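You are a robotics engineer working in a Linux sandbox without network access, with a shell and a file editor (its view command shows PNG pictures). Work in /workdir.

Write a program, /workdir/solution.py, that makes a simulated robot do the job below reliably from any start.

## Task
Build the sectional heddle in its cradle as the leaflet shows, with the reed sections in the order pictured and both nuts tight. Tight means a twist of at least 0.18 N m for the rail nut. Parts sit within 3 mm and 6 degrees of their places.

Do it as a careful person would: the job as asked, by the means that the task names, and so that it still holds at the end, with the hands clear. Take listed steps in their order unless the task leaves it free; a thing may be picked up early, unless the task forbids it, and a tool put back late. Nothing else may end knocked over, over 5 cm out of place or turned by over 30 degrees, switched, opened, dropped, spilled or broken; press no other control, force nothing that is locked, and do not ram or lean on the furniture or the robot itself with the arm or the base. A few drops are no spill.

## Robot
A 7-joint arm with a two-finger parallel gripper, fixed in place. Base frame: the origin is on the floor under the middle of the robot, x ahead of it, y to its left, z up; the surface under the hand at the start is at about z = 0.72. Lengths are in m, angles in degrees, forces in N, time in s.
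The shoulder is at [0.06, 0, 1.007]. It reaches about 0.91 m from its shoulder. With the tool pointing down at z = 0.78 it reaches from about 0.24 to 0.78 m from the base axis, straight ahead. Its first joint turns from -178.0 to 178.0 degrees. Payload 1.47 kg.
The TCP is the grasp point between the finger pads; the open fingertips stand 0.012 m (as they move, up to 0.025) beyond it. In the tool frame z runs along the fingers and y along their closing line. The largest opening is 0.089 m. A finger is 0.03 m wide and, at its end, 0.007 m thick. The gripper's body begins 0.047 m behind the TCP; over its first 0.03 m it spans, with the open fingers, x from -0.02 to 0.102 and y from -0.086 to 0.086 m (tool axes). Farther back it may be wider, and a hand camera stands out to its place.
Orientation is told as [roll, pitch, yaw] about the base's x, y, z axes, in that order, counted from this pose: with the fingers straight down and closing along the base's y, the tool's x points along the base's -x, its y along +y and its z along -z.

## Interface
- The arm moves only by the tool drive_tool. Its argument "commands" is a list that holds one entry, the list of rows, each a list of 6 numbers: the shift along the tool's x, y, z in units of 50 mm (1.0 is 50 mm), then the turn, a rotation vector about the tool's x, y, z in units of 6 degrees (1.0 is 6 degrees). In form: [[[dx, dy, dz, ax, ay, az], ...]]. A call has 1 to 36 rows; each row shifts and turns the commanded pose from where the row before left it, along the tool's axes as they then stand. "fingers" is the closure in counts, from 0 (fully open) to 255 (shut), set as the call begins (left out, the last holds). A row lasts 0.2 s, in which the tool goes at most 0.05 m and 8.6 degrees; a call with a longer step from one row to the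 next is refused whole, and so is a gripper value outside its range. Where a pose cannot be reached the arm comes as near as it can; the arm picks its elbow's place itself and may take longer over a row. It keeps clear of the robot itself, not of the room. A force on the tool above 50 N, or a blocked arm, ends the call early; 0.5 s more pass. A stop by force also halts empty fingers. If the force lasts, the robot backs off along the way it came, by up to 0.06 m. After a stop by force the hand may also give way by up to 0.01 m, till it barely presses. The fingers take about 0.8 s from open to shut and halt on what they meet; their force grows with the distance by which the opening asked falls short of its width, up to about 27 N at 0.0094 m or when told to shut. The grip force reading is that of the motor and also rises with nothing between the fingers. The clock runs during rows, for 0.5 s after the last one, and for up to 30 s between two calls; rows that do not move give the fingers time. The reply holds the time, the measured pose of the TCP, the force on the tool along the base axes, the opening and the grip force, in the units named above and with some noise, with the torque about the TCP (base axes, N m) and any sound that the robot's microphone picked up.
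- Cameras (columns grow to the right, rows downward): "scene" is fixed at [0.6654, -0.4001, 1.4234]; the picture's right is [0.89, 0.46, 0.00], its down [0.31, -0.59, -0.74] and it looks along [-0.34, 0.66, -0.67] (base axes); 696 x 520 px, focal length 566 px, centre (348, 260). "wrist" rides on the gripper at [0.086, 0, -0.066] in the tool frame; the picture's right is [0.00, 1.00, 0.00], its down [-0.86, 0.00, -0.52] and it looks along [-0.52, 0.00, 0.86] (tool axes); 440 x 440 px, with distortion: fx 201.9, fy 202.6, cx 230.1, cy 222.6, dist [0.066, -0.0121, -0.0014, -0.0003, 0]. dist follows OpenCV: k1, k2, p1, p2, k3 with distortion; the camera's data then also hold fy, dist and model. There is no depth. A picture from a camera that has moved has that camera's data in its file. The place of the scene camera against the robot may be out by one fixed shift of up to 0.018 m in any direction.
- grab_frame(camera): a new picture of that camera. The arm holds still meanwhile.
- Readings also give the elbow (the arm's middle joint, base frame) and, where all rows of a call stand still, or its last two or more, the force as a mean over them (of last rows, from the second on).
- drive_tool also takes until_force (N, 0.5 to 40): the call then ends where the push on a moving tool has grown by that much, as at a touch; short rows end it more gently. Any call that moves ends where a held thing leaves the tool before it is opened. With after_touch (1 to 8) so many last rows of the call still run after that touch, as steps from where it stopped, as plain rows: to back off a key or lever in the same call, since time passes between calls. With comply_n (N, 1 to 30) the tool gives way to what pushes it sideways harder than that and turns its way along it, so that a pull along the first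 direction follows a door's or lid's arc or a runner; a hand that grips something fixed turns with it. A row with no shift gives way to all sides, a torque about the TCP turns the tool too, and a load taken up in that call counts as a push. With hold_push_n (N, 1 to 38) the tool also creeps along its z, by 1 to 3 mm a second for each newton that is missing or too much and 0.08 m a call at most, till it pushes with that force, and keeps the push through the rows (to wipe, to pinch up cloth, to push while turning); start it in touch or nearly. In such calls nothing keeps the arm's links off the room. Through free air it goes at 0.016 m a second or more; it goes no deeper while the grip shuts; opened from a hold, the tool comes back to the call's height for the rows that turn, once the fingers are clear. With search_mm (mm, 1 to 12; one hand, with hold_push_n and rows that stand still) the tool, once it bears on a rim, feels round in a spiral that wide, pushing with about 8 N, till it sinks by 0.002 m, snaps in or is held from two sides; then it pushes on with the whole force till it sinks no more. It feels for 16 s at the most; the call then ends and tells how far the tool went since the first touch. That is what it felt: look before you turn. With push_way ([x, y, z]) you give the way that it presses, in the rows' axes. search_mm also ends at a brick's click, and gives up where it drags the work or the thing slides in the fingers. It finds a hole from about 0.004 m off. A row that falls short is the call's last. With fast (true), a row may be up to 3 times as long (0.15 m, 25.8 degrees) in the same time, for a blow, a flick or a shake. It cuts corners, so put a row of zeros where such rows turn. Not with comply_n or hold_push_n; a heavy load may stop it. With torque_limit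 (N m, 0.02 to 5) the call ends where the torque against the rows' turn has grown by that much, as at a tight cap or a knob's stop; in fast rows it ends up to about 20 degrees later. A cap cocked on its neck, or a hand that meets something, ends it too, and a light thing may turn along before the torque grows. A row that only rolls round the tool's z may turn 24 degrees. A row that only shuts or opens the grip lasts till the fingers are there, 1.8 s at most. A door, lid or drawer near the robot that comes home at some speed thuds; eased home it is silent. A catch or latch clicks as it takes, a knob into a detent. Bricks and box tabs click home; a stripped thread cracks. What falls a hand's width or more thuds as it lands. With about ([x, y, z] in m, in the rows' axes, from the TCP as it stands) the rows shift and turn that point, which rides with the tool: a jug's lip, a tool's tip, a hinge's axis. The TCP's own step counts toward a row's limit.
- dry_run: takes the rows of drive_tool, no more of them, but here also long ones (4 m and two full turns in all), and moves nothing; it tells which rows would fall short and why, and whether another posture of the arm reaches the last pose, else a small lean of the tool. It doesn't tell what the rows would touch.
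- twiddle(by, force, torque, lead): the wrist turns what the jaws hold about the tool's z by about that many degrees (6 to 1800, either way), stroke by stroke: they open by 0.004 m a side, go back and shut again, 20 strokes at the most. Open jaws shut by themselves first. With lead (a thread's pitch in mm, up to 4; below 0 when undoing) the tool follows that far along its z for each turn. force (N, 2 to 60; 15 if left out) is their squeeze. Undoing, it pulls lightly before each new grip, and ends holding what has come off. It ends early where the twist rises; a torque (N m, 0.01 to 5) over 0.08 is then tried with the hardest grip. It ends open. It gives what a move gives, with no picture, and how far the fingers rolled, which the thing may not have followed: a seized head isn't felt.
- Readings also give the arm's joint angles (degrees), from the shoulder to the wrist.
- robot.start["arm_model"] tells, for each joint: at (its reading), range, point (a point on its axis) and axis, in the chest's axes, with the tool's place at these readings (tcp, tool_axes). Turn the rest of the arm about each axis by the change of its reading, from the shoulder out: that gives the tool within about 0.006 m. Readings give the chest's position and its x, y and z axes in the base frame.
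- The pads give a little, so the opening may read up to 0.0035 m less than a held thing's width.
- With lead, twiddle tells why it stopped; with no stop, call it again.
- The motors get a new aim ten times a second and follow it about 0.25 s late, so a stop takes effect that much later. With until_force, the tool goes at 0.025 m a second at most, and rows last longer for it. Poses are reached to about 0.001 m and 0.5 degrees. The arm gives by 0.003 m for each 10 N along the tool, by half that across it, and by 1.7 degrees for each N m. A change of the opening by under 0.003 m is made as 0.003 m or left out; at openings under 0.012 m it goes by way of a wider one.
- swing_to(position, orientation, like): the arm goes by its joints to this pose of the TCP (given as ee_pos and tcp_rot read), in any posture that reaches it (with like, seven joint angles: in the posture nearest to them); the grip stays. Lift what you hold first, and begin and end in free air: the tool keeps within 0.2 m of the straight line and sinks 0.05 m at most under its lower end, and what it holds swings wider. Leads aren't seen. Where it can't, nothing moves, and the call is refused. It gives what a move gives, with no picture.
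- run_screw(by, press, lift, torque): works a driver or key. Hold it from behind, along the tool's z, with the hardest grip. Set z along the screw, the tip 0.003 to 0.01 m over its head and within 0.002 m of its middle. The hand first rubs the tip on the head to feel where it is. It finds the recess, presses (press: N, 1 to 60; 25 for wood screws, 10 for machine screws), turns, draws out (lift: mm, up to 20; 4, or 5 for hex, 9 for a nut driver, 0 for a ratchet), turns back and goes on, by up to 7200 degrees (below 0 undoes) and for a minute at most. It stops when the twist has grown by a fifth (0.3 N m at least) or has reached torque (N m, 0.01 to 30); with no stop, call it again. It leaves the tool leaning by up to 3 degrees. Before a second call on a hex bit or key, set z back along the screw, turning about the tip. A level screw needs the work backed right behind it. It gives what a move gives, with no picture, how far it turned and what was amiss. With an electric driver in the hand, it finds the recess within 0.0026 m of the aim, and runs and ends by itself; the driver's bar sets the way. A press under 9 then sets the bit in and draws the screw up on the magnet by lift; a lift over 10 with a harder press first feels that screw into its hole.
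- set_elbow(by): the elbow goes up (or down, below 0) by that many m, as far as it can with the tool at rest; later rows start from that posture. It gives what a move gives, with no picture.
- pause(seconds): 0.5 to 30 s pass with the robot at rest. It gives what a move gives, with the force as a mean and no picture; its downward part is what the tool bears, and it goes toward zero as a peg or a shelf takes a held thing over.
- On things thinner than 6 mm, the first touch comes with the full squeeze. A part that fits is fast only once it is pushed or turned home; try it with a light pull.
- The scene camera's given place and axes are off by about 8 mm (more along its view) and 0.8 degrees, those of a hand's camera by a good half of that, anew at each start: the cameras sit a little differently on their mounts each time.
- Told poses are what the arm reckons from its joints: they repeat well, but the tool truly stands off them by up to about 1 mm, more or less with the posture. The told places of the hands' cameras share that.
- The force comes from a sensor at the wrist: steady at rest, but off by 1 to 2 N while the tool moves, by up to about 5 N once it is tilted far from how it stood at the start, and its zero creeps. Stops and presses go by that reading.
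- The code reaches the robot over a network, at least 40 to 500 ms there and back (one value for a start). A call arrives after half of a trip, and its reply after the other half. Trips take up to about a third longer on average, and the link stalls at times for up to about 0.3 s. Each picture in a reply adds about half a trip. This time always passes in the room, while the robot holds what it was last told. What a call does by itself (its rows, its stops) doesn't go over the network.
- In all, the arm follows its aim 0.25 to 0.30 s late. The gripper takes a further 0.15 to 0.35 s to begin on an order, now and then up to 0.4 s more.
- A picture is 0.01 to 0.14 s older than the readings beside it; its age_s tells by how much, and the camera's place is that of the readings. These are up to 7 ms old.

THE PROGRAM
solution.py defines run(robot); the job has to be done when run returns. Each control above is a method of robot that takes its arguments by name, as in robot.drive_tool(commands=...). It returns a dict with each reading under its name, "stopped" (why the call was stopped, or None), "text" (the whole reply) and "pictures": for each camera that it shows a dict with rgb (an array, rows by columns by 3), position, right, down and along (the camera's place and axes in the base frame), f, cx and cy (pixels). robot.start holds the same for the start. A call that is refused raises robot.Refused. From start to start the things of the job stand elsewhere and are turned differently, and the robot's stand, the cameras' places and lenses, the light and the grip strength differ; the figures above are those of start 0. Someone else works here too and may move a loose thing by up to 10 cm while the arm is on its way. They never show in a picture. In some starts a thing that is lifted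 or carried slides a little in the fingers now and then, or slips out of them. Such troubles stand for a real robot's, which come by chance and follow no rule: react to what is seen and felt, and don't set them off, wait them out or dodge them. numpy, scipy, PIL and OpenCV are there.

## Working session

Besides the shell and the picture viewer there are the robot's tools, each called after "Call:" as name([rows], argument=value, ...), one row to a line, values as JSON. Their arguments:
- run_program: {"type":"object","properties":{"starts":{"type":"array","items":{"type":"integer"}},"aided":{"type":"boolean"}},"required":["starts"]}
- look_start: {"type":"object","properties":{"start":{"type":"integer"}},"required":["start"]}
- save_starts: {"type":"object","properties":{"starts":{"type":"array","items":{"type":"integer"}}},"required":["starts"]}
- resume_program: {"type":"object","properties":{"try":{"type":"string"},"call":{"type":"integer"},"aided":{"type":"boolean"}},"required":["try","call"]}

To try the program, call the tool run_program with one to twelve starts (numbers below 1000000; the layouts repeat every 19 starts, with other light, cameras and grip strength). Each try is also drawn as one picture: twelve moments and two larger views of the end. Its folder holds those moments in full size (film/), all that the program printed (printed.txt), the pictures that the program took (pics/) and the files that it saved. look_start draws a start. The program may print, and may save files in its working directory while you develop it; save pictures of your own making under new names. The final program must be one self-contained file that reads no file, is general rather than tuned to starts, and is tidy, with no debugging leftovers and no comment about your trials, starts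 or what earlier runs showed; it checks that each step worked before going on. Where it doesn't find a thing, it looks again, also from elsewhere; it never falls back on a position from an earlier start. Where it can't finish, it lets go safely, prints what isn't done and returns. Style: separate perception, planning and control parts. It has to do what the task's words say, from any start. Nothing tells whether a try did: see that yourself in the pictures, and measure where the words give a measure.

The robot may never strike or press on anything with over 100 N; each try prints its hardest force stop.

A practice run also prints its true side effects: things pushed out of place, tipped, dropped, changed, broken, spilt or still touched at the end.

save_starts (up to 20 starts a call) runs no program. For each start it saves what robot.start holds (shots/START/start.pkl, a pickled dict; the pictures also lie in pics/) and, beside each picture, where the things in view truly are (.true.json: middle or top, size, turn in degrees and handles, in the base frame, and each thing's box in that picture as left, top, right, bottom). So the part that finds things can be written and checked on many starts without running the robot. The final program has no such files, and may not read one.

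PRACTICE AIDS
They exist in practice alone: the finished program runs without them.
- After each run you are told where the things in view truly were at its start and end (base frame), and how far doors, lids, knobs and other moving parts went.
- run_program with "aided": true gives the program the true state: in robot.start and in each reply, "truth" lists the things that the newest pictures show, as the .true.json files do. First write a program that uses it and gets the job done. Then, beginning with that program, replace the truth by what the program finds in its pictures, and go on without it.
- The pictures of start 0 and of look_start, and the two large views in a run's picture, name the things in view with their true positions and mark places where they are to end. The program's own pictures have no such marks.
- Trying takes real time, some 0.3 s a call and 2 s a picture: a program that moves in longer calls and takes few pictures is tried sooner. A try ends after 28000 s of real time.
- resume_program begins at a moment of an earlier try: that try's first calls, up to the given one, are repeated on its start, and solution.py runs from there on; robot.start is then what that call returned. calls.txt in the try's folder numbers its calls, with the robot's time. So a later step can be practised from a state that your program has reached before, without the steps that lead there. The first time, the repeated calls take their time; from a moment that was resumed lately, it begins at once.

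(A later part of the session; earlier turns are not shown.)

```bash
cd /workdir && cat src/c_vision.py
```

```text
# ======================================================================================
# Perception: pictures, edge search and edge fit
# ======================================================================================

class Camera:
    """Holds how a camera truly sits, relative to its told pose."""

    def __init__(self, on_hand):
        self.on_hand, self.error = on_hand, np.eye(4)


class View:
    """One picture, with the poses of its camera and of the hand."""

    def __init__(self, picture, camera, gap, tool=None):
        self.rgb, self.camera = np.asarray(picture["rgb"], np.uint8), camera
        axes = np.array([picture["right"], picture["down"], picture["along"]]).T
        self.told = frame(Rotation.from_matrix(axes).as_matrix(), picture["position"])
        self.tool = self.told @ inv(CAMERA_ON_TOOL) if camera.on_hand else tool
        self.focal = np.array([picture["f"], picture.get("fy", picture["f"])])
        self.centre = np.array([picture["cx"], picture["cy"]]) - 0.5
        self.lens = np.array(picture.get("dist", np.zeros(5)), float)
        self.size = np.array(self.rgb.shape[1::-1])
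        self.hand = finger_solids(gap) + (HAND_BODY[:1] if camera.on_hand else HAND_BODY + [HAND_CAMERA])
        lab = cv2.cvtColor(self.rgb.astype(np.float32) / 255, cv2.COLOR_RGB2Lab)
        self.lab = cv2.GaussianBlur(lab, (0, 0), 0.6)

    @property
    def pose(self):
        return self.told @ self.camera.error

    def pixels(self, points):
        """Where points given in the camera's own frame fall in the picture."""
        flat = np.clip(points[..., :2] / np.maximum(points[..., 2:], 1e-4), -1.45, 1.45)
        x, y = flat[..., 0], flat[..., 1]
        k1, k2, p1, p2, k3 = self.lens.tolist()
        r2 = x * x + y * y
        gain = 1 + r2 * (k1 + r2 * (k2 + r2 * k3))
        bent = np.stack([x * gain + 2 * p1 * x * y + p2 * (r2 + 2 * x * x),
                         y * gain + 2 * p2 * x * y + p1 * (r2 + 2 * y * y)], -1)
        return bent * self.focal + self.centre

    def project(self, points):
        return self.pixels(moved(inv(self.pose), points))

    def rays(self, pixels):
        matrix = np.array([[self.focal[0], 0, self.centre[0]], [0, self.focal[1], self.centre[1]], [0, 0, 1]])
        flat = cv2.undistortPointsIter(np.array(pixels, float)[:, None], matrix, self.lens, None, None, (3, 20, 1e-9))
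        return unit(np.c_[flat[:, 0], np.ones(len(flat))])

    def inside(self, pixels, border=4):
        return ((pixels >= border) & (pixels <= self.size - 1 - border)).all(-1)

    def edges(self):
        field = edge_field(self.lab, 2).astype(np.complex64)
        return np.dstack([field.real, field.imag])

    def edge_match(self, pixels, normals):
        """From 0 to 1, how clearly edges with these normals run through the pixels."""
        found, doubled = sample(self.edges, pixels), (normals @ [1, 1j]) ** 2
        return np.maximum(found[..., 0] * doubled.real + found[..., 1] * doubled.imag, 0)

    def open_area(self):
        """A picture that is 1 where the hand does not block the view."""
        mask = np.ones(self.rgb.shape[:2], np.uint8)
        for solid in self.hand:
            points = moved(inv(self.pose) @ self.tool, solid.skin(15 * MM))
            points = points[points[:, 2] > 5 * MM]
            if len(points) > 2:
                cv2.fillConvexPoly(mask, cv2.convexHull(self.pixels(points).round().astype(np.int32)), 0)
        return cv2.erode(mask, np.ones((9, 9), np.uint8))

    def hidden(self, points, parts, own=None):
        """Which of the points (base frame) lie behind the hand or one of the parts."""
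        bodies = [(self.tool, self.hand, 0.7 * MM)]
        bodies += [(part.pose_in(self), part.shape.solids, -0.1 * MM if part is own else 0.5 * MM) for part in parts]
        hidden = np.zeros(len(points), bool)
        for pose, solids, margin in bodies:
            local, eye = moved(inv(pose), points), moved(inv(pose), self.pose[:3, 3])
            sight = unit(local - eye)
            for solid in solids:
                reach = solid.middle - eye
                near = ~hidden & (reach @ reach - (sight @ reach) ** 2 < (solid.radius + 2 * MM) ** 2)
                if near.any():
                    hidden[near] = solid.hides(local[near], eye, margin)
        return hidden


def sample(image, pixels):
    pixels = np.asarray(pixels, np.float32)
    return cv2.remap(image, pixels[..., 0], pixels[..., 1], cv2.INTER_LINEAR, borderMode=cv2.BORDER_REPLICATE)


def edge_field(lab, floor):
    """Edge strength (0 to 1) as the size of a complex number whose angle is twice that of the edge's normal."""
    slope = cv2.Sobel(lab, cv2.CV_32F, 1, 0, scale=1 / 8) + 1j * cv2.Sobel(lab, cv2.CV_32F, 0, 1, scale=1 / 8)
    return (slope ** 2).sum(2) / ((np.abs(slope) ** 2).sum(2) + floor ** 2)


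def balanced(tangents, weights):
    """Weights that add up to 1 and keep a part's long edges from drowning out its short ones."""
    ways = np.abs(tangents).argmax(1)
    weights = weights / np.sqrt(np.bincount(ways, weights)[ways] + 5)
    return weights / weights.sum()


def draw_by(weights, count):
    """Evenly spread indices, each as often as its weight asks."""
    return np.searchsorted(np.cumsum(weights), (np.arange(count) + 0.5) / count * weights.sum())


class TableMap:
    """Edges that several views agree on, in level planes over a stretch of the table."""

    def __init__(self, views, origin, half_size, cell=2 * MM):
        self.views, self.origin, self.cell = views, origin, cell
        self.low = -np.array(half_size)
        self.xs, self.ys = np.meshgrid(*[np.arange(-half, half, cell) for half in half_size])
        self.padded = [fft.next_fast_len(n + int(0.2 / cell)) for n in self.xs.shape]
        self.masks, self.spectra = [view.open_area() for view in views], {}

    def _spectrum(self, z):
        if z not in self.spectra:
            total, weights = 0, 0.5 if len(self.views) > 1 else 1e-3
            points = np.dstack([self.xs, self.ys, np.full(self.xs.shape, z)])
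            for view, mask in zip(self.views, self.masks):
                pixels = view.pixels(moved(inv(view.pose) @ self.origin, points))
                du, dv = np.gradient(pixels, axis=1), np.gradient(pixels, axis=0)
                detail = np.abs(du[..., 0] * dv[..., 1] - du[..., 1] * dv[..., 0]) / np.maximum(
                    np.maximum(norm(du, axis=2), norm(dv, axis=2)), 1e-6)
                weight = np.minimum(detail / self.cell * 2 * MM, 1.2) ** 2 * view.inside(pixels) * sample(mask, pixels)
                total, weights = total + weight * edge_field(sample(view.lab, pixels), 2.5), weights + weight
            self.spectra[z] = fft.fft2((total / weights).astype(np.complex64), self.padded)
        return self.spectra[z]

    def search(self, shape, base=0.0, count=6):
        """The likeliest poses of a part that stands at this height over the table, the best first."""
        points, tangents = shape.points[shape.telling], shape.tangents[shape.telling]
        spots = (points[:, 0] + 1j * points[:, 1]) / self.cell
        normals = -(tangents[:, 0] + 1j * tangents[:, 1]) ** 2 * balanced(tangents, np.ones(len(points)))
        levels = (points[:, 2] + base).round(4)
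        yaws = [0.0] if shape.is_round else np.linspace(0, np.pi, int(np.pi * np.abs(spots).max() / 1.2), False)
        best, best_yaw = np.full(self.xs.shape, -1.0), np.zeros(self.xs.shape)
        for yaw in yaws:
            spin, product = np.exp(1j * yaw), 0
            for z in np.unique(levels):
                at, pattern = spots[levels == z] * spin, np.zeros(self.padded, np.complex64)
                np.add.at(pattern, (at.imag.round().astype(int), at.real.round().astype(int)),
                          normals[levels == z] * spin ** 2)
                product = product + self._spectrum(z) * np.conj(fft.fft2(pattern))
            score = fft.ifft2(product).real[:best.shape[0], :best.shape[1]]
            best_yaw[score > best] = yaw
            best = np.maximum(best, score)
        found = []
        for _ in range(count):
            i = np.unravel_index(best.argmax(), best.shape)
            found.append(self.origin @ upright(self.xs[i], self.ys[i], base, best_yaw[i]))
            best[np.hypot(self.xs - self.xs[i], self.ys - self.ys[i]) < 15 * MM] = -1
        return found


def tints(lab):
    """Lab's a and b relative to the brightness, which light and shade hardly change."""
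    return 100 * lab[..., 1:] / (lab[..., :1] + 16)


def likeness(tint, wanted):
    return np.exp(-0.5 * (((tint - np.array(wanted)) / (6, 11)) ** 2).sum(-1))


class SpaceMap:
    """Edges and colours that several views agree on, in the free space over the table."""

    CELL, SIZE, LEVELS = 3 * MM, (48, 150, 347), 11
    WAYS = np.array([way[:3, 0] for way in dome(22 * DEG) if way[2, 0] > 0 or way[1, 0] >= 0], np.float32)

    def __init__(self, views, origin, parts, wanted):
        """Gives each cell marks from 0 to 4: for an edge along each of the ways, and for each wanted tint."""
        self.origin = origin @ shift(-0.52, -0.24, 0)
        layers = [(view.open_area(), edge_field(cv2.GaussianBlur(view.lab, (0, 0), 1), 2).astype(np.complex64),
                   np.dstack([likeness(tints(view.lab), tint) for tint in wanted.values()]).astype(np.float32))
                  for view in views]
        self.room = self._room(parts)
        marks = np.zeros((len(self.WAYS) + len(wanted), len(self.room)), np.uint8)
        for cells in np.split(np.arange(len(self.room)), self.SIZE[0]):
            cells = cells[self.room[cells] > 2 * MM]
            marks[:, cells] = np.clip(self._agreement(self._places(cells), views, layers), 0, 4).T
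        for row in marks:
            row[:] = ndimage.maximum_filter(row.reshape(self.SIZE), 2).ravel()
        self.edges, self.colours = marks[:len(self.WAYS)], dict(zip(wanted, marks[len(self.WAYS):]))

    def _places(self, cells):
        return np.transpose(np.unravel_index(cells, self.SIZE)[::-1]).astype(np.float32) * self.CELL

    def _room(self, parts):
        """How far each cell is from the parts, where it is near one; below 0 inside."""
        room = np.ones(np.prod(self.SIZE), np.float32)
        numbers = np.arange(len(room), dtype=np.int32).reshape(self.SIZE)
        for part in parts:
            pose = inv(self.origin) @ part.pose
            for solid in part.shape.solids:
                corners = np.maximum(moved(pose, solid.corners)[:, ::-1] / self.CELL, 3).astype(int)
                near = numbers[tuple(map(slice, corners.min(0) - 3, corners.max(0) + 4))].ravel()
                room[near] = np.minimum(room[near], solid.clearance(moved(inv(pose), self._places(near))))
        return room

    def bears(self, part, slack=5 * MM):
        """Whether a part could rest as it is: its middle must be over what it touches."""
        points, middle = moved(inv(self.origin) @ part.pose, part.shape.cloud), moved(inv(self.origin), part.centre)
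        room = self.room[np.ravel_multi_index((points[:, ::-1].T / self.CELL).round().astype(int), self.SIZE, "clip")]
        touching = points[np.minimum(room, points[:, 2]) < slack, :2].astype(np.float32)
        return len(touching) > 0 and cv2.pointPolygonTest(cv2.convexHull(touching), middle[:2], True) > -slack

    def _agreement(self, places, views, layers):
        """How well the views agree at each place, on each way of an edge and on each tint."""
        i, j = np.triu_indices(3)
        weights, tensor = np.full((len(places), 1), 0.7), np.zeros((len(places), 6))
        colours = np.zeros((len(places), layers[0][2].shape[2]))
        for view, (mask, field, alike) in zip(views, layers):
            to_camera = (inv(view.pose) @ self.origin).astype(np.float32)
            points = moved(to_camera, places)
            near = np.flatnonzero((np.abs(points[:, :2]).max(1) < 1.1 * points[:, 2]) & (norm(points, axis=1) < 0.45))
            points, pixels = points[near], view.pixels(points[near])
            u, v = np.clip(pixels.round(), 0, view.size - 1).astype(np.int16).T
            weight = (view.inside(pixels) * mask[v, u] * np.minimum(0.22 / norm(points, axis=1), 1) ** 2)[:, None]
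            flat = (points[:, :1] + 1j * points[:, 1:2]) / points[:, 2:]
            across = to_camera[0, :3] + 1j * to_camera[1, :3] - flat * to_camera[2, :3]
            across /= np.sqrt(1 + abs(flat) ** 2 / 2)
            tensor[near] -= (weight * field[v, u, None].conj() * across[:, i] * across[:, j]).real
            colours[near] += weight * alike[v, u]
            weights[near] += weight
        return np.c_[9 * tensor @ (np.where(i == j, 1, 2) * self.WAYS[:, i] * self.WAYS[:, j]).T, 8 * colours] / weights

    def search(self, shape, attitudes, count, name=None):
        """The likeliest poses of a part that rests on or just over the table in one of these attitudes, and
        only a few for each spot. Without the part's name its colour does not count."""
        sides = [shape.edges_from(eye) for eye in np.eye(3)[:2]]
        points, tangents = (np.vstack([side[k] for side in sides]) for k in (0, 1))
        chosen = draw_by(balanced(tangents, np.ones(len(points))), 43)
        points, tangents = np.vstack([points[chosen], shape.core(20)]), tangents[chosen]
        strides = np.array([1, self.SIZE[2], self.SIZE[1] * self.SIZE[2]])
        length = self.LEVELS * strides[2]
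        best, which, starts = np.zeros(length, np.uint8), np.zeros(length, int), []
        for number, attitude in enumerate(attitudes):
            starts.append(shift(*-moved(attitude, points).min(0)) @ attitude)
            cells = (moved(starts[-1], points) / self.CELL + 0.5).astype(int)
            cells[:, 2] = np.minimum(cells[:, 2], self.SIZE[0] - self.LEVELS - 2)
            layers = [self.edges[way] for way in np.abs(tangents @ attitude[:3, :3].T @ self.WAYS.T).argmax(1)]
            score = np.zeros(length, np.uint8)
            for first, layer in zip(cells @ strides, layers + (20 * [self.colours[name]] if name else [])):
                score += layer[first:first + length]
            better = np.flatnonzero(score > best)
            best[better], which[better] = score[better], number
        found, middles = [], np.zeros((0, 3))
        for cell in np.argsort(~best, kind="stable")[:20000]:
            pose = self.origin @ shift(*self._places(cell) - self.CELL / 2) @ starts[which[cell]]
            apart = norm(middles - moved(pose, shape.middle), axis=1)
            if (apart > 7 * MM).all() and (apart < 50 * MM).sum() < 4:
                found, middles = found + [pose], np.vstack([middles, moved(pose, shape.middle)])
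            if len(found) == count:
                break
        return found


class Outline:
    """The edge points of one part that one view should show."""

    def __init__(self, part, view, parts):
        self.part, self.view = part, view
        pose = part.pose_in(view)
        self.points, self.tangents, self.ids = part.shape.edges_from(moved(inv(pose), view.pose[:3, 3]))
        pixels, normals, gain = self.drawn()
        keep = view.inside(pixels) & (gain * part.shape.spacing > 0.5)
        keep[keep] = ~view.hidden(moved(pose, self.points[keep]), {part, *parts}, part)
        self.points, self.tangents, self.ids = self.points[keep], self.tangents[keep], self.ids[keep]
        pixels, normals = pixels[keep], normals[keep]
        self.weights = np.minimum(gain[keep] * part.shape.spacing / 3, 1)
        if len(pixels):
            i, j = cKDTree(pixels).query_pairs(5, output_type="ndarray").T
            apart = np.abs(((pixels[i] - pixels[j]) * normals[i]).sum(1))
            crowded = ((self.ids[i] != self.ids[j]) & (apart > 0.4) & (apart < 2.2)
                       & (np.abs((normals[i] * normals[j]).sum(1)) > 0.9))
            self.weights[np.unique(np.r_[i[crowded], j[crowded]])] *= 0.25

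    def in_camera(self):
        return inv(self.view.pose) @ self.part.pose_in(self.view)

    def drawn(self):
        """Pixels, normals and pixels per metre along the edge."""
        pose = self.in_camera()
        pixels = self.view.pixels(moved(pose, self.points))
        along = (self.view.pixels(moved(pose, self.points + 1e-4 * self.tangents)) - pixels) / 1e-4
        return pixels, unit(along) @ [[0, 1], [-1, 0]], norm(along, axis=1)

    def measure(self, reach):
        """For each point: how many pixels off the nearest good edge lies, and its contrast (0 for none)."""
        pixels, normals, _ = self.drawn()
        steps = np.arange(-np.ceil(4 * reach + 3), np.ceil(4 * reach + 3) + 1) / 2
        across = pixels[:, None] + steps[None, :, None] * normals[:, None]
        along = (normals @ [[0, -1], [1, 0]])[:, None]
        before, middle, after = (sample(self.view.lab, across + k * along) for k in (-1, 0, 1))
        profile = (before + middle + after) / 3
        slope = norm(profile[:, 2:] - profile[:, :-2], axis=2)
        askew = norm(after - before, axis=2)[:, 2:-2] / 2
        left, peak, right = slope[:, :-2], slope[:, 1:-1], slope[:, 2:]
        offsets = steps[2:-2] + 0.25 * (right - left) / np.maximum(2 * peak - left - right, 1e-6)
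        real = (peak > left) & (peak >= right) & (peak > 1.2) & (askew < 0.7 * peak)
        merit = real * peak / (peak + 6) * np.exp(-0.5 * np.minimum((offsets / reach) ** 2, 50))
        pick = np.arange(len(pixels)), merit.argmax(1)
        return np.where(real[pick], offsets[pick], 0), peak[pick] * real[pick]

    def slopes(self):
        """How the points move along their normals with the part's pose, and with the camera's."""
        pose = self.in_camera()
        points = moved(pose, self.points)
        pixels, normals, _ = self.drawn()
        by_camera = np.stack([((self.view.pixels(points + step) - pixels) * normals).sum(1)
                              for step in np.eye(3) * 1e-5], 1) / 1e-5
        by_part = by_camera @ pose[:3, :3]
        return np.c_[by_part, np.cross(self.points, by_part)], -np.c_[by_camera, np.cross(points, by_camera)]


def outlines(part, views, parts):
    return [outline for outline in (Outline(part, view, parts) for view in views) if len(outline.points) > 3]


def support(part, views, parts):
    """The share of a part's outline that the pictures bear out; 0 if too little of it is in sight."""
    seen = outlines(part, views, parts)
    if sum(outline.weights.sum() for outline in seen) < 10:
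        return 0.0
    offsets, contrast = np.hstack([outline.measure(1.0) for outline in seen])
    weights = balanced(np.vstack([o.tangents for o in seen]), np.concatenate([o.weights for o in seen]))
    return weights @ ((np.abs(offsets) < 1.0) & (contrast > 2))


def fit(leeway, views, parts, reaches=(3, 2, 1.5, 1, 1, 0.8), also=()):
    """Moves parts and cameras till the outlines lie on the pictures' edges.

    leeway maps each part or camera that may move to the spread allowed in its six freedoms: in level axes
    for a part, or in the tool's while it is held. The parts in also are matched but stay put."""
    free = list(leeway)
    slot = {thing: slice(6 * k, 6 * k + 6) for k, thing in enumerate(free)}
    stiffness = np.zeros((6 * len(free), 6 * len(free)))
    for thing in free:
        axes = np.eye(4) if isinstance(thing, Camera) else thing.pose if thing.held else inv(levelled(thing.pose)) @ thing.pose
        root = np.kron(np.eye(2), axes[:3, :3]) / leeway[thing][:, None]
        stiffness[slot[thing], slot[thing]] = root.T @ root
    travelled = np.zeros(6 * len(free))
    for number, reach in enumerate(reaches):
        if number % 3 == 0:
            seen = [o for part in [*free, *also] if isinstance(part, Part) for o in outlines(part, views, parts)]
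        normal, pull = stiffness.copy(), -stiffness @ travelled
        for outline in seen:
            offsets, contrast = outline.measure(reach)
            weights = outline.weights * contrast / (contrast + 4) / (1 + (offsets / (0.5 * reach)) ** 2) ** 2 / 0.5 ** 2
            slopes = np.zeros((len(offsets), len(travelled)))
            for thing, slope in zip((outline.part, outline.view.camera), outline.slopes()):
                if thing in slot:
                    slopes[:, slot[thing]] = slope
            normal += slopes.T @ (weights[:, None] * slopes)
            pull += slopes.T @ (weights * offsets)
        step = np.linalg.solve(normal, pull)
        travelled += step
        for thing in free:
            if isinstance(thing, Part):
                thing.pose = thing.pose @ twist(step[slot[thing]])
            else:
                thing.error = thing.error @ twist(step[slot[thing]])


def shake(part, views, parts):
    """Tries random poses in a shrinking range, which gets a rough pose past the wrong edges."""
    random, pivot, tries = np.random.default_rng(0), part.shape.middle, 600
    levers = np.array([norm(np.delete(part.shape.cloud - pivot, k, 1), axis=1).max() for k in range(3)])
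    spread = np.r_[np.full(3, 2.5 * MM), 4 * MM / levers * (1, 1, 1e-6 if part.shape.is_round else 1)]
    for scale in 0.75 ** np.arange(7):
        steps = random.normal(size=(tries, 6)) * spread * scale * (np.arange(tries) > 0)[:, None]
        spins, scores = Rotation.from_rotvec(steps[:, 3:]).as_matrix(), np.zeros(tries)
        shifts = steps[:, :3] + pivot - spins @ pivot
        seen = outlines(part, views, parts)
        if not seen:
            return
        weights = balanced(np.vstack([o.tangents for o in seen]), np.concatenate([o.weights for o in seen]))
        shares = np.bincount(draw_by(weights, 400), minlength=len(weights))
        for outline, share in zip(seen, np.split(shares, np.cumsum([len(o.points) for o in seen]))):
            if share.any():
                points = outline.points[share > 0] @ spins.transpose(0, 2, 1) + shifts[:, None]
                pixels = outline.view.pixels(moved(outline.in_camera(), points).astype(np.float32))
                scores += outline.view.edge_match(pixels, outline.drawn()[1][share > 0]) @ share[share > 0]
        part.pose = part.pose @ frame(spins[scores.argmax()], shifts[scores.argmax()])
    fit({part: spread / 2}, views, parts, reaches=(1.5, 1, 1))


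def spreads(x, y, z, roll, pitch, yaw):
    """Six spreads from millimetres and degrees."""
    return np.array([x * MM, y * MM, z * MM, roll * DEG, pitch * DEG, yaw * DEG])


CAMERA_LEEWAY = spreads(10, 10, 20, 1, 1, 1)


def match_features(views):
    """For pairs of views: the two views and the rays, in each camera's frame, to features that both show."""
    sift, matcher, features = cv2.SIFT_create(contrastThreshold=0.02), cv2.BFMatcher(), []
    for view in views:
        keys, codes = sift.detectAndCompute(cv2.cvtColor(view.rgb, cv2.COLOR_RGB2GRAY),
                                            cv2.erode(view.open_area(), np.ones((31, 31), np.uint8)))
        if len(keys) > 10:
            features.append((view, view.rays(np.array([key.pt for key in keys]) - 0.25), codes))
    matches = []
    for (a, rays_a, codes_a), (b, rays_b, codes_b) in itertools.combinations(features, 2):
        good = [m for m, rival in matcher.knnMatch(codes_a, codes_b, k=2) if m.distance < 0.75 * rival.distance]
        if good and distance(a.told, b.told) > 30 * MM:
            matches.append((a, b, rays_a[[m.queryIdx for m in good]], rays_b[[m.trainIdx for m in good]]))
    return matches


def calibrate(camera, matches):
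    """Finds how the hand's camera sits from how features move between views."""
    def misses(vector):
        error, rows = twist(vector), [vector / CAMERA_LEEWAY * 0.3]
        for a, b, rays_a, rays_b in matches:
            motion = inv(a.told @ error) @ b.told @ error
            turned, base = rays_b @ motion[:3, :3].T, unit(motion[:3, 3])
            plane_a, plane_b = np.cross(base, rays_a), np.cross(base, turned)
            rows.append(a.focal[0] * (plane_a * turned).sum(1) / np.sqrt((plane_a ** 2 + plane_b ** 2).sum(1)))
        return np.concatenate(rows)

    vector = np.zeros(6)
    for scale in (3, 1, 0.4):
        vector = least_squares(misses, vector, loss="cauchy", f_scale=scale, x_scale=0.01).x
    camera.error = twist(vector)


def triangulate(matches):
    """The places (base frame) of the matched features whose rays meet."""
    points = [np.zeros((0, 3))]
    for a, b, rays_a, rays_b in matches:
        rays_a, rays_b = rays_a @ a.pose[:3, :3].T, rays_b @ b.pose[:3, :3].T
        base, normals = (b.pose - a.pose)[:3, 3], np.cross(rays_a, rays_b)
        ranges = (np.cross(base, rays_b) * normals).sum(1) / np.maximum((normals ** 2).sum(1), 1e-9)
        good = (norm(normals, axis=1) > 0.12) & (np.abs(unit(normals) @ base) < 1.5 * MM) & (ranges > 0)
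        points.append((a.pose[:3, 3] + ranges[:, None] * rays_a)[good])
    return np.vstack(points)
```

```bash
cd /workdir && cat src/d_scene.py
```

```text
# ======================================================================================
# Perception: finding and following the things on the table
# ======================================================================================

TABLE_HEIGHT = 0.72
ON_TABLE = spreads(3, 3, 0.7, 0.1, 0.1, 3)
AT_KNOWN_HEIGHT = spreads(3, 3, 0.05, 0.05, 0.05, 3)
NEARLY_KNOWN = spreads(1, 1, 0.02, 0.02, 0.02, 0.4)
IN_FINGERS = spreads(0.3, 1, 0.05, 0.8, 0.15, 0.15)
ON_THREAD = spreads(1, 1, 3, 0.3, 0.3, 0.1)
SEATED = spreads(1, 1, 0.3, 1, 0.5, 0.5)
BORNE_OUT, SURE = 0.42, 0.65
STOCK = {CRADLE: ("cradle", 1), STUDDED_RAIL: ("studded rail", 1), GROOVED_RAIL: ("grooved rail", 1),
         REED: ("reed", 8), RACK: ("rack", 2), POST: ("post", 2), NUT: ("nut", 2)}
LEAFLET_ORDER = ("blue", "white", "yellow", "yellow", "white", "blue")
SPARE = "red reed"
REED_NAMES = ("blue reed", "white reed", "yellow reed", SPARE)
TINTS = {**dict(zip(REED_NAMES, [(6, -48), (3, 13), (9, 70), (74, 55)])),
         "post": (29, 48), "nut": (14, 70), "studded rail": (14, 43), "grooved rail": (13, 48)}
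U = spreads(1, 1, 1, 1, 1, 1)  # DEV


def colours_at(views, points, parts=(), own=None):
    """The Lab colours of these points (base frame) in all views that show them."""
    colours = [np.zeros((0, 3))]
    for view in views:
        pixels = view.project(points)
        colours.append(sample(view.lab, pixels[None])[0][view.inside(pixels) & ~view.hidden(points, parts, own)])
    return np.vstack(colours)


def tint_of(part, views, parts):
    """None if too little is in sight. Glare washes a reed out, so its most vivid spots count."""
    spots = part.shape.core(80)
    if part.shape is REED:
        xs, ys = np.linspace(-16, 16, 7) * MM, span(REED_THICKNESS / 2)
        spots = (block(xs, ys, np.array([19.5, 90, 95]) * MM) + block(xs, [0], [REED_HEIGHT])
                 + block(span(REED_WIDTH / 2), [0], np.array([89, 92, 95]) * MM))
    found = tints(colours_at(views, moved(part.pose, spots), [part] * (part.shape is REED) + parts, part))
    if len(found) < 6:
        return None
    vividness = norm(found - TINTS["white reed"], axis=1)
    return np.median(found[vividness >= np.quantile(vividness, 0.6 * (part.shape is REED))], axis=0)


def attitudes_of(shape):
    """The ways in which a part may lie, up to a flip. A rail is only ever carried along the cradle."""
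    if shape in RAILS:
        return [frame(axes) for axes in Rotation.from_euler("ZYX", block(
            np.arange(-30, 31, 1.5), np.arange(-7.5, 8, 1.5), np.arange(-105, 106, 7.5)), degrees=True).as_matrix()]
    spins = [turn("y", np.pi / 2) @ turn("z", k * 18 * DEG) for k in range(1 if shape.is_round else 10)]
    return [way @ spin for way in dome(15 * DEG if shape is NUT else 6 * DEG) for spin in spins]


def put_down(shape, pose, table, axis):
    """The nearest pose in which the part rests on the table with this axis of its own plumb."""
    local = inv(table) @ pose
    up = local[:3, axis] * np.sign(local[2, axis])
    righted = twist(np.r_[0, 0, 0, unit(np.cross(up, (0, 0, 1))) * np.arccos(min(up[2], 1))]) @ frame(local[:3, :3])
    across = moved(local, shape.middle) - moved(righted, shape.middle)
    return table @ shift(*across[:2], -moved(righted, shape.cloud)[:, 2].min()) @ righted


def rested(part, table, tolerance=3 * MM):
    """The pose of a part that was found in free attitude: turned about its own axis, as far as that changes
    nothing, so that it lies on its +x or -y side, and flat on the table where it nearly is."""
    pose, shape = part.pose, part.shape
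    if shape is POST and pose[2, 2] < 0:
        pose = pose @ shape.flip
    if shape.is_round:
        pose = pose @ turn("z", np.arctan2(-pose[2, 1], -pose[2, 0]))
    elif shape in (REED, STUDDED_RAIL) and pose[2, 0] > pose[2, 1]:
        pose = pose @ turn("z", np.pi)
    flat = put_down(shape, pose, table, np.abs(pose[2, :3]).argmax())
    if norm(moved(flat, shape.cloud) - moved(pose, shape.cloud), axis=1).max() < tolerance:
        return flat
    return shift(z=max(0, -moved(inv(table) @ pose, shape.cloud)[:, 2].min())) @ pose


def looks_like_cradle(pose, views):
    """The cradle is a slate-blue strip with wood on both sides."""
    xs = np.linspace(-0.12, 0.12, 25)
    strips = [tints(colours_at(views, moved(pose, np.c_[xs, y + 0 * xs, 0 * xs])))[:, 1] for y in (0, 0.047, -0.047)]
    if min(map(len, strips)) < 4:
        return False
    middle, *sides = map(np.median, strips)
    return middle < 20 and min(sides) > middle + 12 and max(sides) > middle + 22


def facing_robot(pose):
    """The pose or its half turn, whichever has its y axis away from the robot."""
    return pose if pose[:2, 1] @ pose[:2, 3] > 0 else pose @ turn("z", np.pi)


def spot_cradle(view):
    """The cradle's rough pose, or None."""
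    table = TableMap([view], shift(0.2, 0, TABLE_HEIGHT), (0.65, 0.85), cell=3 * MM)
    for pose in table.search(CRADLE, count=25):
        if looks_like_cradle(pose, [view]):
            return facing_robot(pose)
    return None


def overlaps(part, other):
    """Whether a part's top edges lie in or on another part, other than round a stud."""
    if part.shape is other.shape and norm(part.centre - other.centre) < 7 * MM:
        return True
    top = moved(inv(other.pose) @ part.pose, part.shape.points[part.shape.telling])
    solids = other.shape.solids[:-2] if other.shape is STUDDED_RAIL else other.shape.solids
    return any((solid.clearance(top) < 0.9 * MM).mean() > 0.05 for solid in solids)


def clearances(part, other, points):
    """How far these points of a part keep from another part."""
    points = moved(inv(other.pose) @ part.pose, points)
    return np.min([solid.clearance(points) for solid in other.shape.solids], axis=0)


def pierces(part, other):
    """Whether a part reaches into another by more than errors explain; a reed's tenon may be in a slot."""
    points = part.shape.cloud[part.shape.cloud[:, 2] >= TENON * (part.shape is REED)]
    if part.shape.is_round and other.shape is REED:
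        return (clearances(other, part, REED.cloud) < -2.5 * MM).sum() > 3
    return (clearances(part, other, points) < -2.5 * MM).mean() > 0.06


def seats_in(cradle, rail=None, top_rail=None):
    """The heddle's seats in the leaflet's order. Where a rail is not yet in place, its seat stands in for it."""
    bottom = Seat("studded rail", STUDDED_RAIL, cradle, shift(z=CRADLE_FLOOR), CRADLE_WALL)
    rail, height = rail or bottom, STUDDED_HEIGHT + POST_HEIGHT
    reeds = [Seat(f"{colour} reed", REED, rail, shift(x, 0, STUDDED_HEIGHT - TENON), TENON)
             for colour, x in zip(LEAFLET_ORDER, POCKET_XS)]
    posts = [Seat("post", POST, rail, shift(x, 0, STUDDED_HEIGHT), STUD_TOP - STUDDED_HEIGHT) for x in span(STUD_X)]
    top = Seat("grooved rail", GROOVED_RAIL, rail, shift(z=height), STUD_TOP - height)
    nuts = [Seat("nut", NUT, top_rail or top, shift(x, 0, GROOVED_HEIGHT), top.guided - GROOVED_HEIGHT)
            for x in span(STUD_X)]
    return [bottom, *reeds[::-1], *posts, top, *nuts]


class Bench:
    """What is known of the things on the table. Each search in a row that misses something makes the next one
    wider and more lenient."""

    def __init__(self, origin):
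        self.origin, self.parts, self.misses = origin, [], 0

    @property
    def lenience(self):
        return 0.055 * min(self.misses, 3)

    def shaped(self, shape):
        return [part for part in self.parts if part.shape is shape]

    def others(self, part):
        return [other for other in self.parts if other is not part]

    def occupant(self, seat):
        return next((part for part in self.parts if seat.takes(part)), None)

    def seats(self):
        bases = self.shaped(CRADLE)
        for shape in RAILS:
            if bases:
                rail = self.occupant(next(seat for seat in seats_in(*bases) if seat.shape is shape))
                if rail and rail.pose[:3, 0] @ self.origin[:3, 0] < 0:
                    rail.pose = rail.pose @ turn("z", np.pi)
                bases.append(rail)
        return seats_in(*bases) if bases else []

    def loose(self, name=None):
        """The things, or those of this name, that are not part of the heddle yet."""
        fitted = [self.occupant(seat) for seat in self.seats()]
        return [part for part in self.parts if part not in fitted and part.shape in STOCK and name in (None, part.name)]

    def missing(self):
        """The names of the things that the job needs and that were not found."""
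        needed = ["cradle", "leaflet", "rack", "rack"] + [seat.name for seat in seats_in(None)]
        return list((collections.Counter(needed) - collections.Counter(part.name for part in self.parts)).elements())

    def slots(self):
        return [Seat("reed", REED, rack, shift(0, y, SLOT_FLOOR), TENON) for rack in self.shaped(RACK) for y in SLOT_YS]

    def tint_for(self, name):
        """The tint that such a part has in this light, judged by the rails, posts and nuts found so far."""
        casts = [part.tint - TINTS[part.name] for part in self.parts if part.name in TINTS and part.shape is not REED]
        return TINTS[name] + np.median(casts or [np.zeros(2)], axis=0)

    def admit(self, trials, views, least=BORNE_OUT):
        """Adds those of the trial parts that the views truly show, the surest first."""
        for share, part in sorted(((support(part, views, self.parts), part) for part in trials), key=lambda x: -x[0]):
            if share < least or not self.lacks(part.shape):
                break
            part.tint = tint_of(part, views, self.parts)
            if part.tint is None or any(overlaps(part, other) for other in self.parts):
                continue
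            doubtful = share < SURE - self.lenience and part.name in (*REED_NAMES, "post", "nut")
            if not doubtful or likeness(part.tint, self.tint_for(part.name)) > 0.1:
                part.share = share  # DEV
                self.parts.append(part)
        self.name_reeds()

    def possible(self, trials):
        return [part for part in trials if not any(pierces(part, other) for other in self.parts)]

    def upright_trials(self, shape, poses, views):
        """Parts fitted to the views from the proposed poses; a nut may also be upside down."""
        trials = [Part(STOCK[shape][0], shape, pose) for pose in poses]
        trials += [Part("nut", NUT, pose @ NUT.flip) for pose in poses if shape is NUT]
        trials = [part for part in trials if not any(overlaps(part, other) for other in self.parts)]
        for part in trials:
            fit({part: ON_TABLE}, views, self.parts, reaches=(2.5, 1.5, 1))
            if not part.standing:
                part.pose = rested(part, self.origin)
        return trials

    def name_reeds(self):
        """The kit has two reeds of each colour, which settles the doubtful ones."""
        reeds, names = self.shaped(REED), 2 * REED_NAMES
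        misfits = [norm(reed.tint - TINTS[name]) ** 2 for reed in reeds for name in names]
        for i, k in zip(*linear_sum_assignment(np.reshape(misfits, (len(reeds), len(names))))):
            reeds[i].name = names[k]

    def lacks(self, shape):
        return len(self.shaped(shape)) < STOCK[shape][1]

    def search(self, shapes, views):
        """Looks all over the table for upright parts of these shapes. Small ones must show clearly."""
        table = TableMap(views, self.origin, (0.58, 0.32))
        for shape in filter(self.lacks, shapes):
            poses = table.search(shape, SLOT_FLOOR * (shape is REED), 4 + 2 * STOCK[shape][1] + 8 * shape.is_round)
            least = SURE if shape in (REED, POST, NUT) else BORNE_OUT
            self.admit(self.possible(self.upright_trials(shape, poses, views)), views, least)
        self.refine(views)

    def search_fallen(self, views):
        """Looks for the parts that are still lacking, in any attitude. Among so many trials some fit by chance,
        so a part has to show more clearly than one whose place is known."""
        shapes = {seat.name: seat.shape for seat in seats_in(None) if seat.name in self.missing()}
        space = shapes and SpaceMap(views, self.origin, self.parts, {name: self.tint_for(name) for name in shapes})
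        for name, shape in shapes.items():
            poses = space.search(shape, attitudes_of(shape), 14 + 6 * self.misses, name)
            if self.misses:
                poses += space.search(shape, attitudes_of(shape), 25 * min(self.misses, 3))
            trials = [Part(name, shape, pose) for pose in poses]
            trials += [Part(name, shape, pose @ shape.flip) for pose in poses if shape in (REED, NUT, GROOVED_RAIL)]
            for part in trials:
                shake(part, views, self.parts)
                propped = any(clearances(part, other, shape.cloud).min() < 2.5 * MM for other in self.parts)
                part.pose = rested(part, self.origin, 3 * MM if propped else 6 * MM)
                fit({part: AT_KNOWN_HEIGHT}, views, self.parts, reaches=(2, 1.5, 1))
            self.admit(self.possible(filter(space.bears, trials)), views, max(0.59 - 0.035 * self.misses, BORNE_OUT))

    def search_seats(self, views, least):
        """Looks for the parts that are lacking in the heddle itself."""
        for seat in self.seats():
            if self.lacks(seat.shape) and not self.occupant(seat) and seat.base in self.parts:
                heights = np.arange(0, seat.guided, 2 * MM) if seat.shape is NUT else [0.0]
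                trials = self.upright_trials(seat.shape, [seat.pose @ shift(z=z) for z in heights], views)
                for part in trials:
                    part.name = seat.name
                self.admit(filter(seat.takes, trials), views, least)

    def take_stock(self, views):
        """Drops the things that are no longer where they were, and finds those that are lacking. Loose rails
        are always found anew, since a shift along their length hardly shows; a spare reed that does not show
        is still kept clear of. A part that shows nowhere else need only show faintly in its seat."""
        matches = match_features(views)
        if not self.parts:
            calibrate(views[0].camera, matches)
        gone = [part for part in self.loose()
                if part.shape in RAILS or not self.confirm(part, views, AT_KNOWN_HEIGHT)]
        self.parts = [part for part in self.parts if part not in gone]
        self.search([CRADLE], views)
        for cradle in self.shaped(CRADLE):
            self.origin = cradle.pose = facing_robot(cradle.pose)
        self.search_seats(views, BORNE_OUT)
        self.search(RAILS, views)
        if not self.shaped(LEAFLET):
            self.place_leaflet(triangulate(matches))
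        self.search([REED, RACK, POST, NUT], views)
        self.admit(self.upright_trials(REED, [slot.pose for slot in self.slots()], views), views)
        if self.shaped(CRADLE):
            self.search_fallen(views)
        if self.misses:
            self.search_seats(views, BORNE_OUT - self.lenience)
        self.parts += [part for part in gone if part.name == SPARE][:2 - len(self.loose(SPARE))]
        self.misses = self.misses + 1 if self.missing() else 0

    def refine(self, views):
        """While the cradle is empty and no part has fallen, all things and the hand's camera are fitted together."""
        if not any(map(self.occupant, self.seats())) and all(part.standing for part in self.parts):
            leeway = {part: ON_TABLE for part in self.loose()}
            fit({**leeway, views[0].camera: CAMERA_LEEWAY / 3}, views, self.parts)

    def place_leaflet(self, points):
        """The leaflet leans behind the cradle; its print tells how far behind."""
        for part in self.parts:
            local = moved(inv(part.pose), points)
            points = points[np.min([solid.clearance(local) for solid in part.shape.solids], axis=0) > 10 * MM]
        x, y, z = moved(inv(self.origin), points).T
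        feet = (y - z * np.tan(LEAFLET_LEAN))[(np.abs(x) < 0.3) & (z > 15 * MM)]
        feet = feet[(feet > 0.06) & (feet < 0.3)]
        if len(feet) > 4:
            foot = feet[(np.abs(feet[:, None] - feet) < 4 * MM).sum(1).argmax()]
            foot = np.median(feet[np.abs(feet - foot) < 5 * MM])
            print("leaflet", foot, (np.abs(feet - foot) < 5 * MM).sum(), len(feet))  # DEV
            self.parts.append(Part("leaflet", LEAFLET, self.origin @ shift(y=foot)))

    def match(self, part, views, leeway, least=BORNE_OUT):
        """The part's pose as the views show it, or None if it is not about where it is thought to be."""
        pose, others = None, self.others(part)
        for reaches in (3, 2, 1.5, 1, 1, 0.8), (7, 5, 3.5, 2.5, 1.5, 1, 1, 0.8):
            trial = Part(part.name, part.shape, part.pose)
            fit({trial: leeway}, views, others, reaches)
            share = support(trial, views, others)
            print("   confirm" if leeway is not SEATED else "   shows", part.name, round(share, 2), untwist(inv(part.pose) @ trial.pose) / U, "wide" * (reaches[0] > 3)) if share or reaches[0] == 3 else None  # DEV
            if share >= least:
                pose, least = trial.pose, share + 0.15
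            if share >= SURE:
                break
        return pose

    def shows(self, part, views):
        return self.match(part, views, SEATED) is not None

    def bears_out(self, seat, views):
        """Whether a seat of the finished heddle holds its part. One that shows few edges must show its colour."""
        part = self.occupant(seat)
        tint = tint_of(part, views, self.parts)
        coloured = tint is not None and likeness(tint, self.tint_for(seat.name)) > 0.1
        return self.match(part, views, SEATED, BORNE_OUT / 2 if coloured else BORNE_OUT) is not None

    def confirm(self, part, views, leeway):
        """Tells whether the part is about where it is thought to be. If so, updates it and all that it carries."""
        pose = self.match(part, views, leeway)
        if pose is not None:
            correction, carried = pose @ inv(part.pose), [part]
            for seat in self.seats():
                if seat.base in carried and self.occupant(seat):
                    carried.append(self.occupant(seat))
            for thing in carried:
                thing.pose = correction @ thing.pose
        return pose is not None


class Hold:
    """Follows a held part, which can slide and swivel between the pads.

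    A grid of slides (swivel times lever, tool x, tool z) is scored in each picture. Near the last
    slide the scores add up over the pictures, so that edges of the background lose out; a slide elsewhere
    is believed only if it fits much better."""

    STEP = 0.75 * MM

    def __init__(self, part, grip, tool):
        offset = untwist(inv(tool) @ part.pose @ grip.tool) * (1, 0, 1, 0, 1, 0)
        self.part, self.grip, self.gripped = part, grip, twist(offset) @ inv(grip.tool)
        part.pose, part.held = self.gripped, True
        self.lever = np.clip(norm(moved(self.gripped, part.shape.points) - grip.pads, axis=1).max(), 30 * MM, 100 * MM)
        self.slides = np.moveaxis(np.mgrid[-20:21, -14:15, -4:25], 0, -1) * self.STEP
        self.belief, self.evidence, self.counted = self.around(np.zeros(3)), 1.0, np.eye(4)

    def around(self, slide):
        doubt = (((self.slides - slide) / (1 * MM, 1 * MM, 0.1 * MM)) ** 2).sum(-1)
        return np.where(doubt < 7, -0.015 * doubt, -np.inf)

    def best(self, scores):
        return self.slides[np.unravel_index(scores.argmax(), scores.shape)]

    def pose_after(self, swivel, x, z):
        pads = shift(*self.grip.pads)
        return shift(x, 0, z) @ pads @ turn("y", swivel / self.lever) @ inv(pads) @ self.gripped

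    def scores(self, view, parts):
        """How well each slide of the grid puts the part's outline on the picture's edges."""
        outline = Outline(self.part, view, parts)
        if outline.weights.sum() < 10:
            return np.zeros(self.belief.shape)
        in_plane = outline.slopes()[0][:, :3] @ self.part.pose[[0, 2], :3].T
        weights = outline.weights * np.minimum(norm(in_plane, axis=1) * MM, 1) ** 2
        chosen = draw_by(weights, 100)
        normals, to_camera = outline.drawn()[1][chosen], inv(view.pose) @ view.tool
        shifts = self.slides[0, ..., 1:].reshape(-1, 1, 2) @ to_camera[:3, [0, 2]].T
        scores = []
        for swivel in self.slides[:, 0, 0, 0]:
            points = moved(to_camera @ self.pose_after(swivel, 0, 0), outline.points[chosen])
            scores.append(view.edge_match(view.pixels((points + shifts).astype(np.float32)), normals).mean(1))
        self.evidence = max(self.evidence, weights.sum())
        return np.reshape(scores, self.belief.shape) * weights.sum() / self.evidence

    def update(self, view, parts):
        scores = self.scores(view, parts)
        ways = (self.slides - self.best(self.belief)) / MM
        rivals = scores - 0.07 - norm(ways * (0.012, 0.02, 0.004), axis=-1)
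        gain = rivals.max() - scores[np.isfinite(self.belief)].max()  # DEV
        if rivals.max() > scores[np.isfinite(self.belief)].max():
            self.belief = self.around(self.best(rivals)) + scores
        elif distance(view.tool, self.counted) > 10 * MM:
            self.belief, self.counted = self.belief + scores, view.tool
        self.part.pose = self.pose_after(*self.best(self.belief))
        fit({self.part: IN_FINGERS}, [view], parts, reaches=(3, 1.5, 1, 0.8))
        print("   hold", self.best(self.belief) / MM, "SLID" if gain > 0 else "", np.round([gain, scores.ravel()[self.belief.argmax()], support(self.part, [view], parts)], 2), untwist(inv(self.pose_after(*self.best(self.belief))) @ self.part.pose) / U)  # DEV
```

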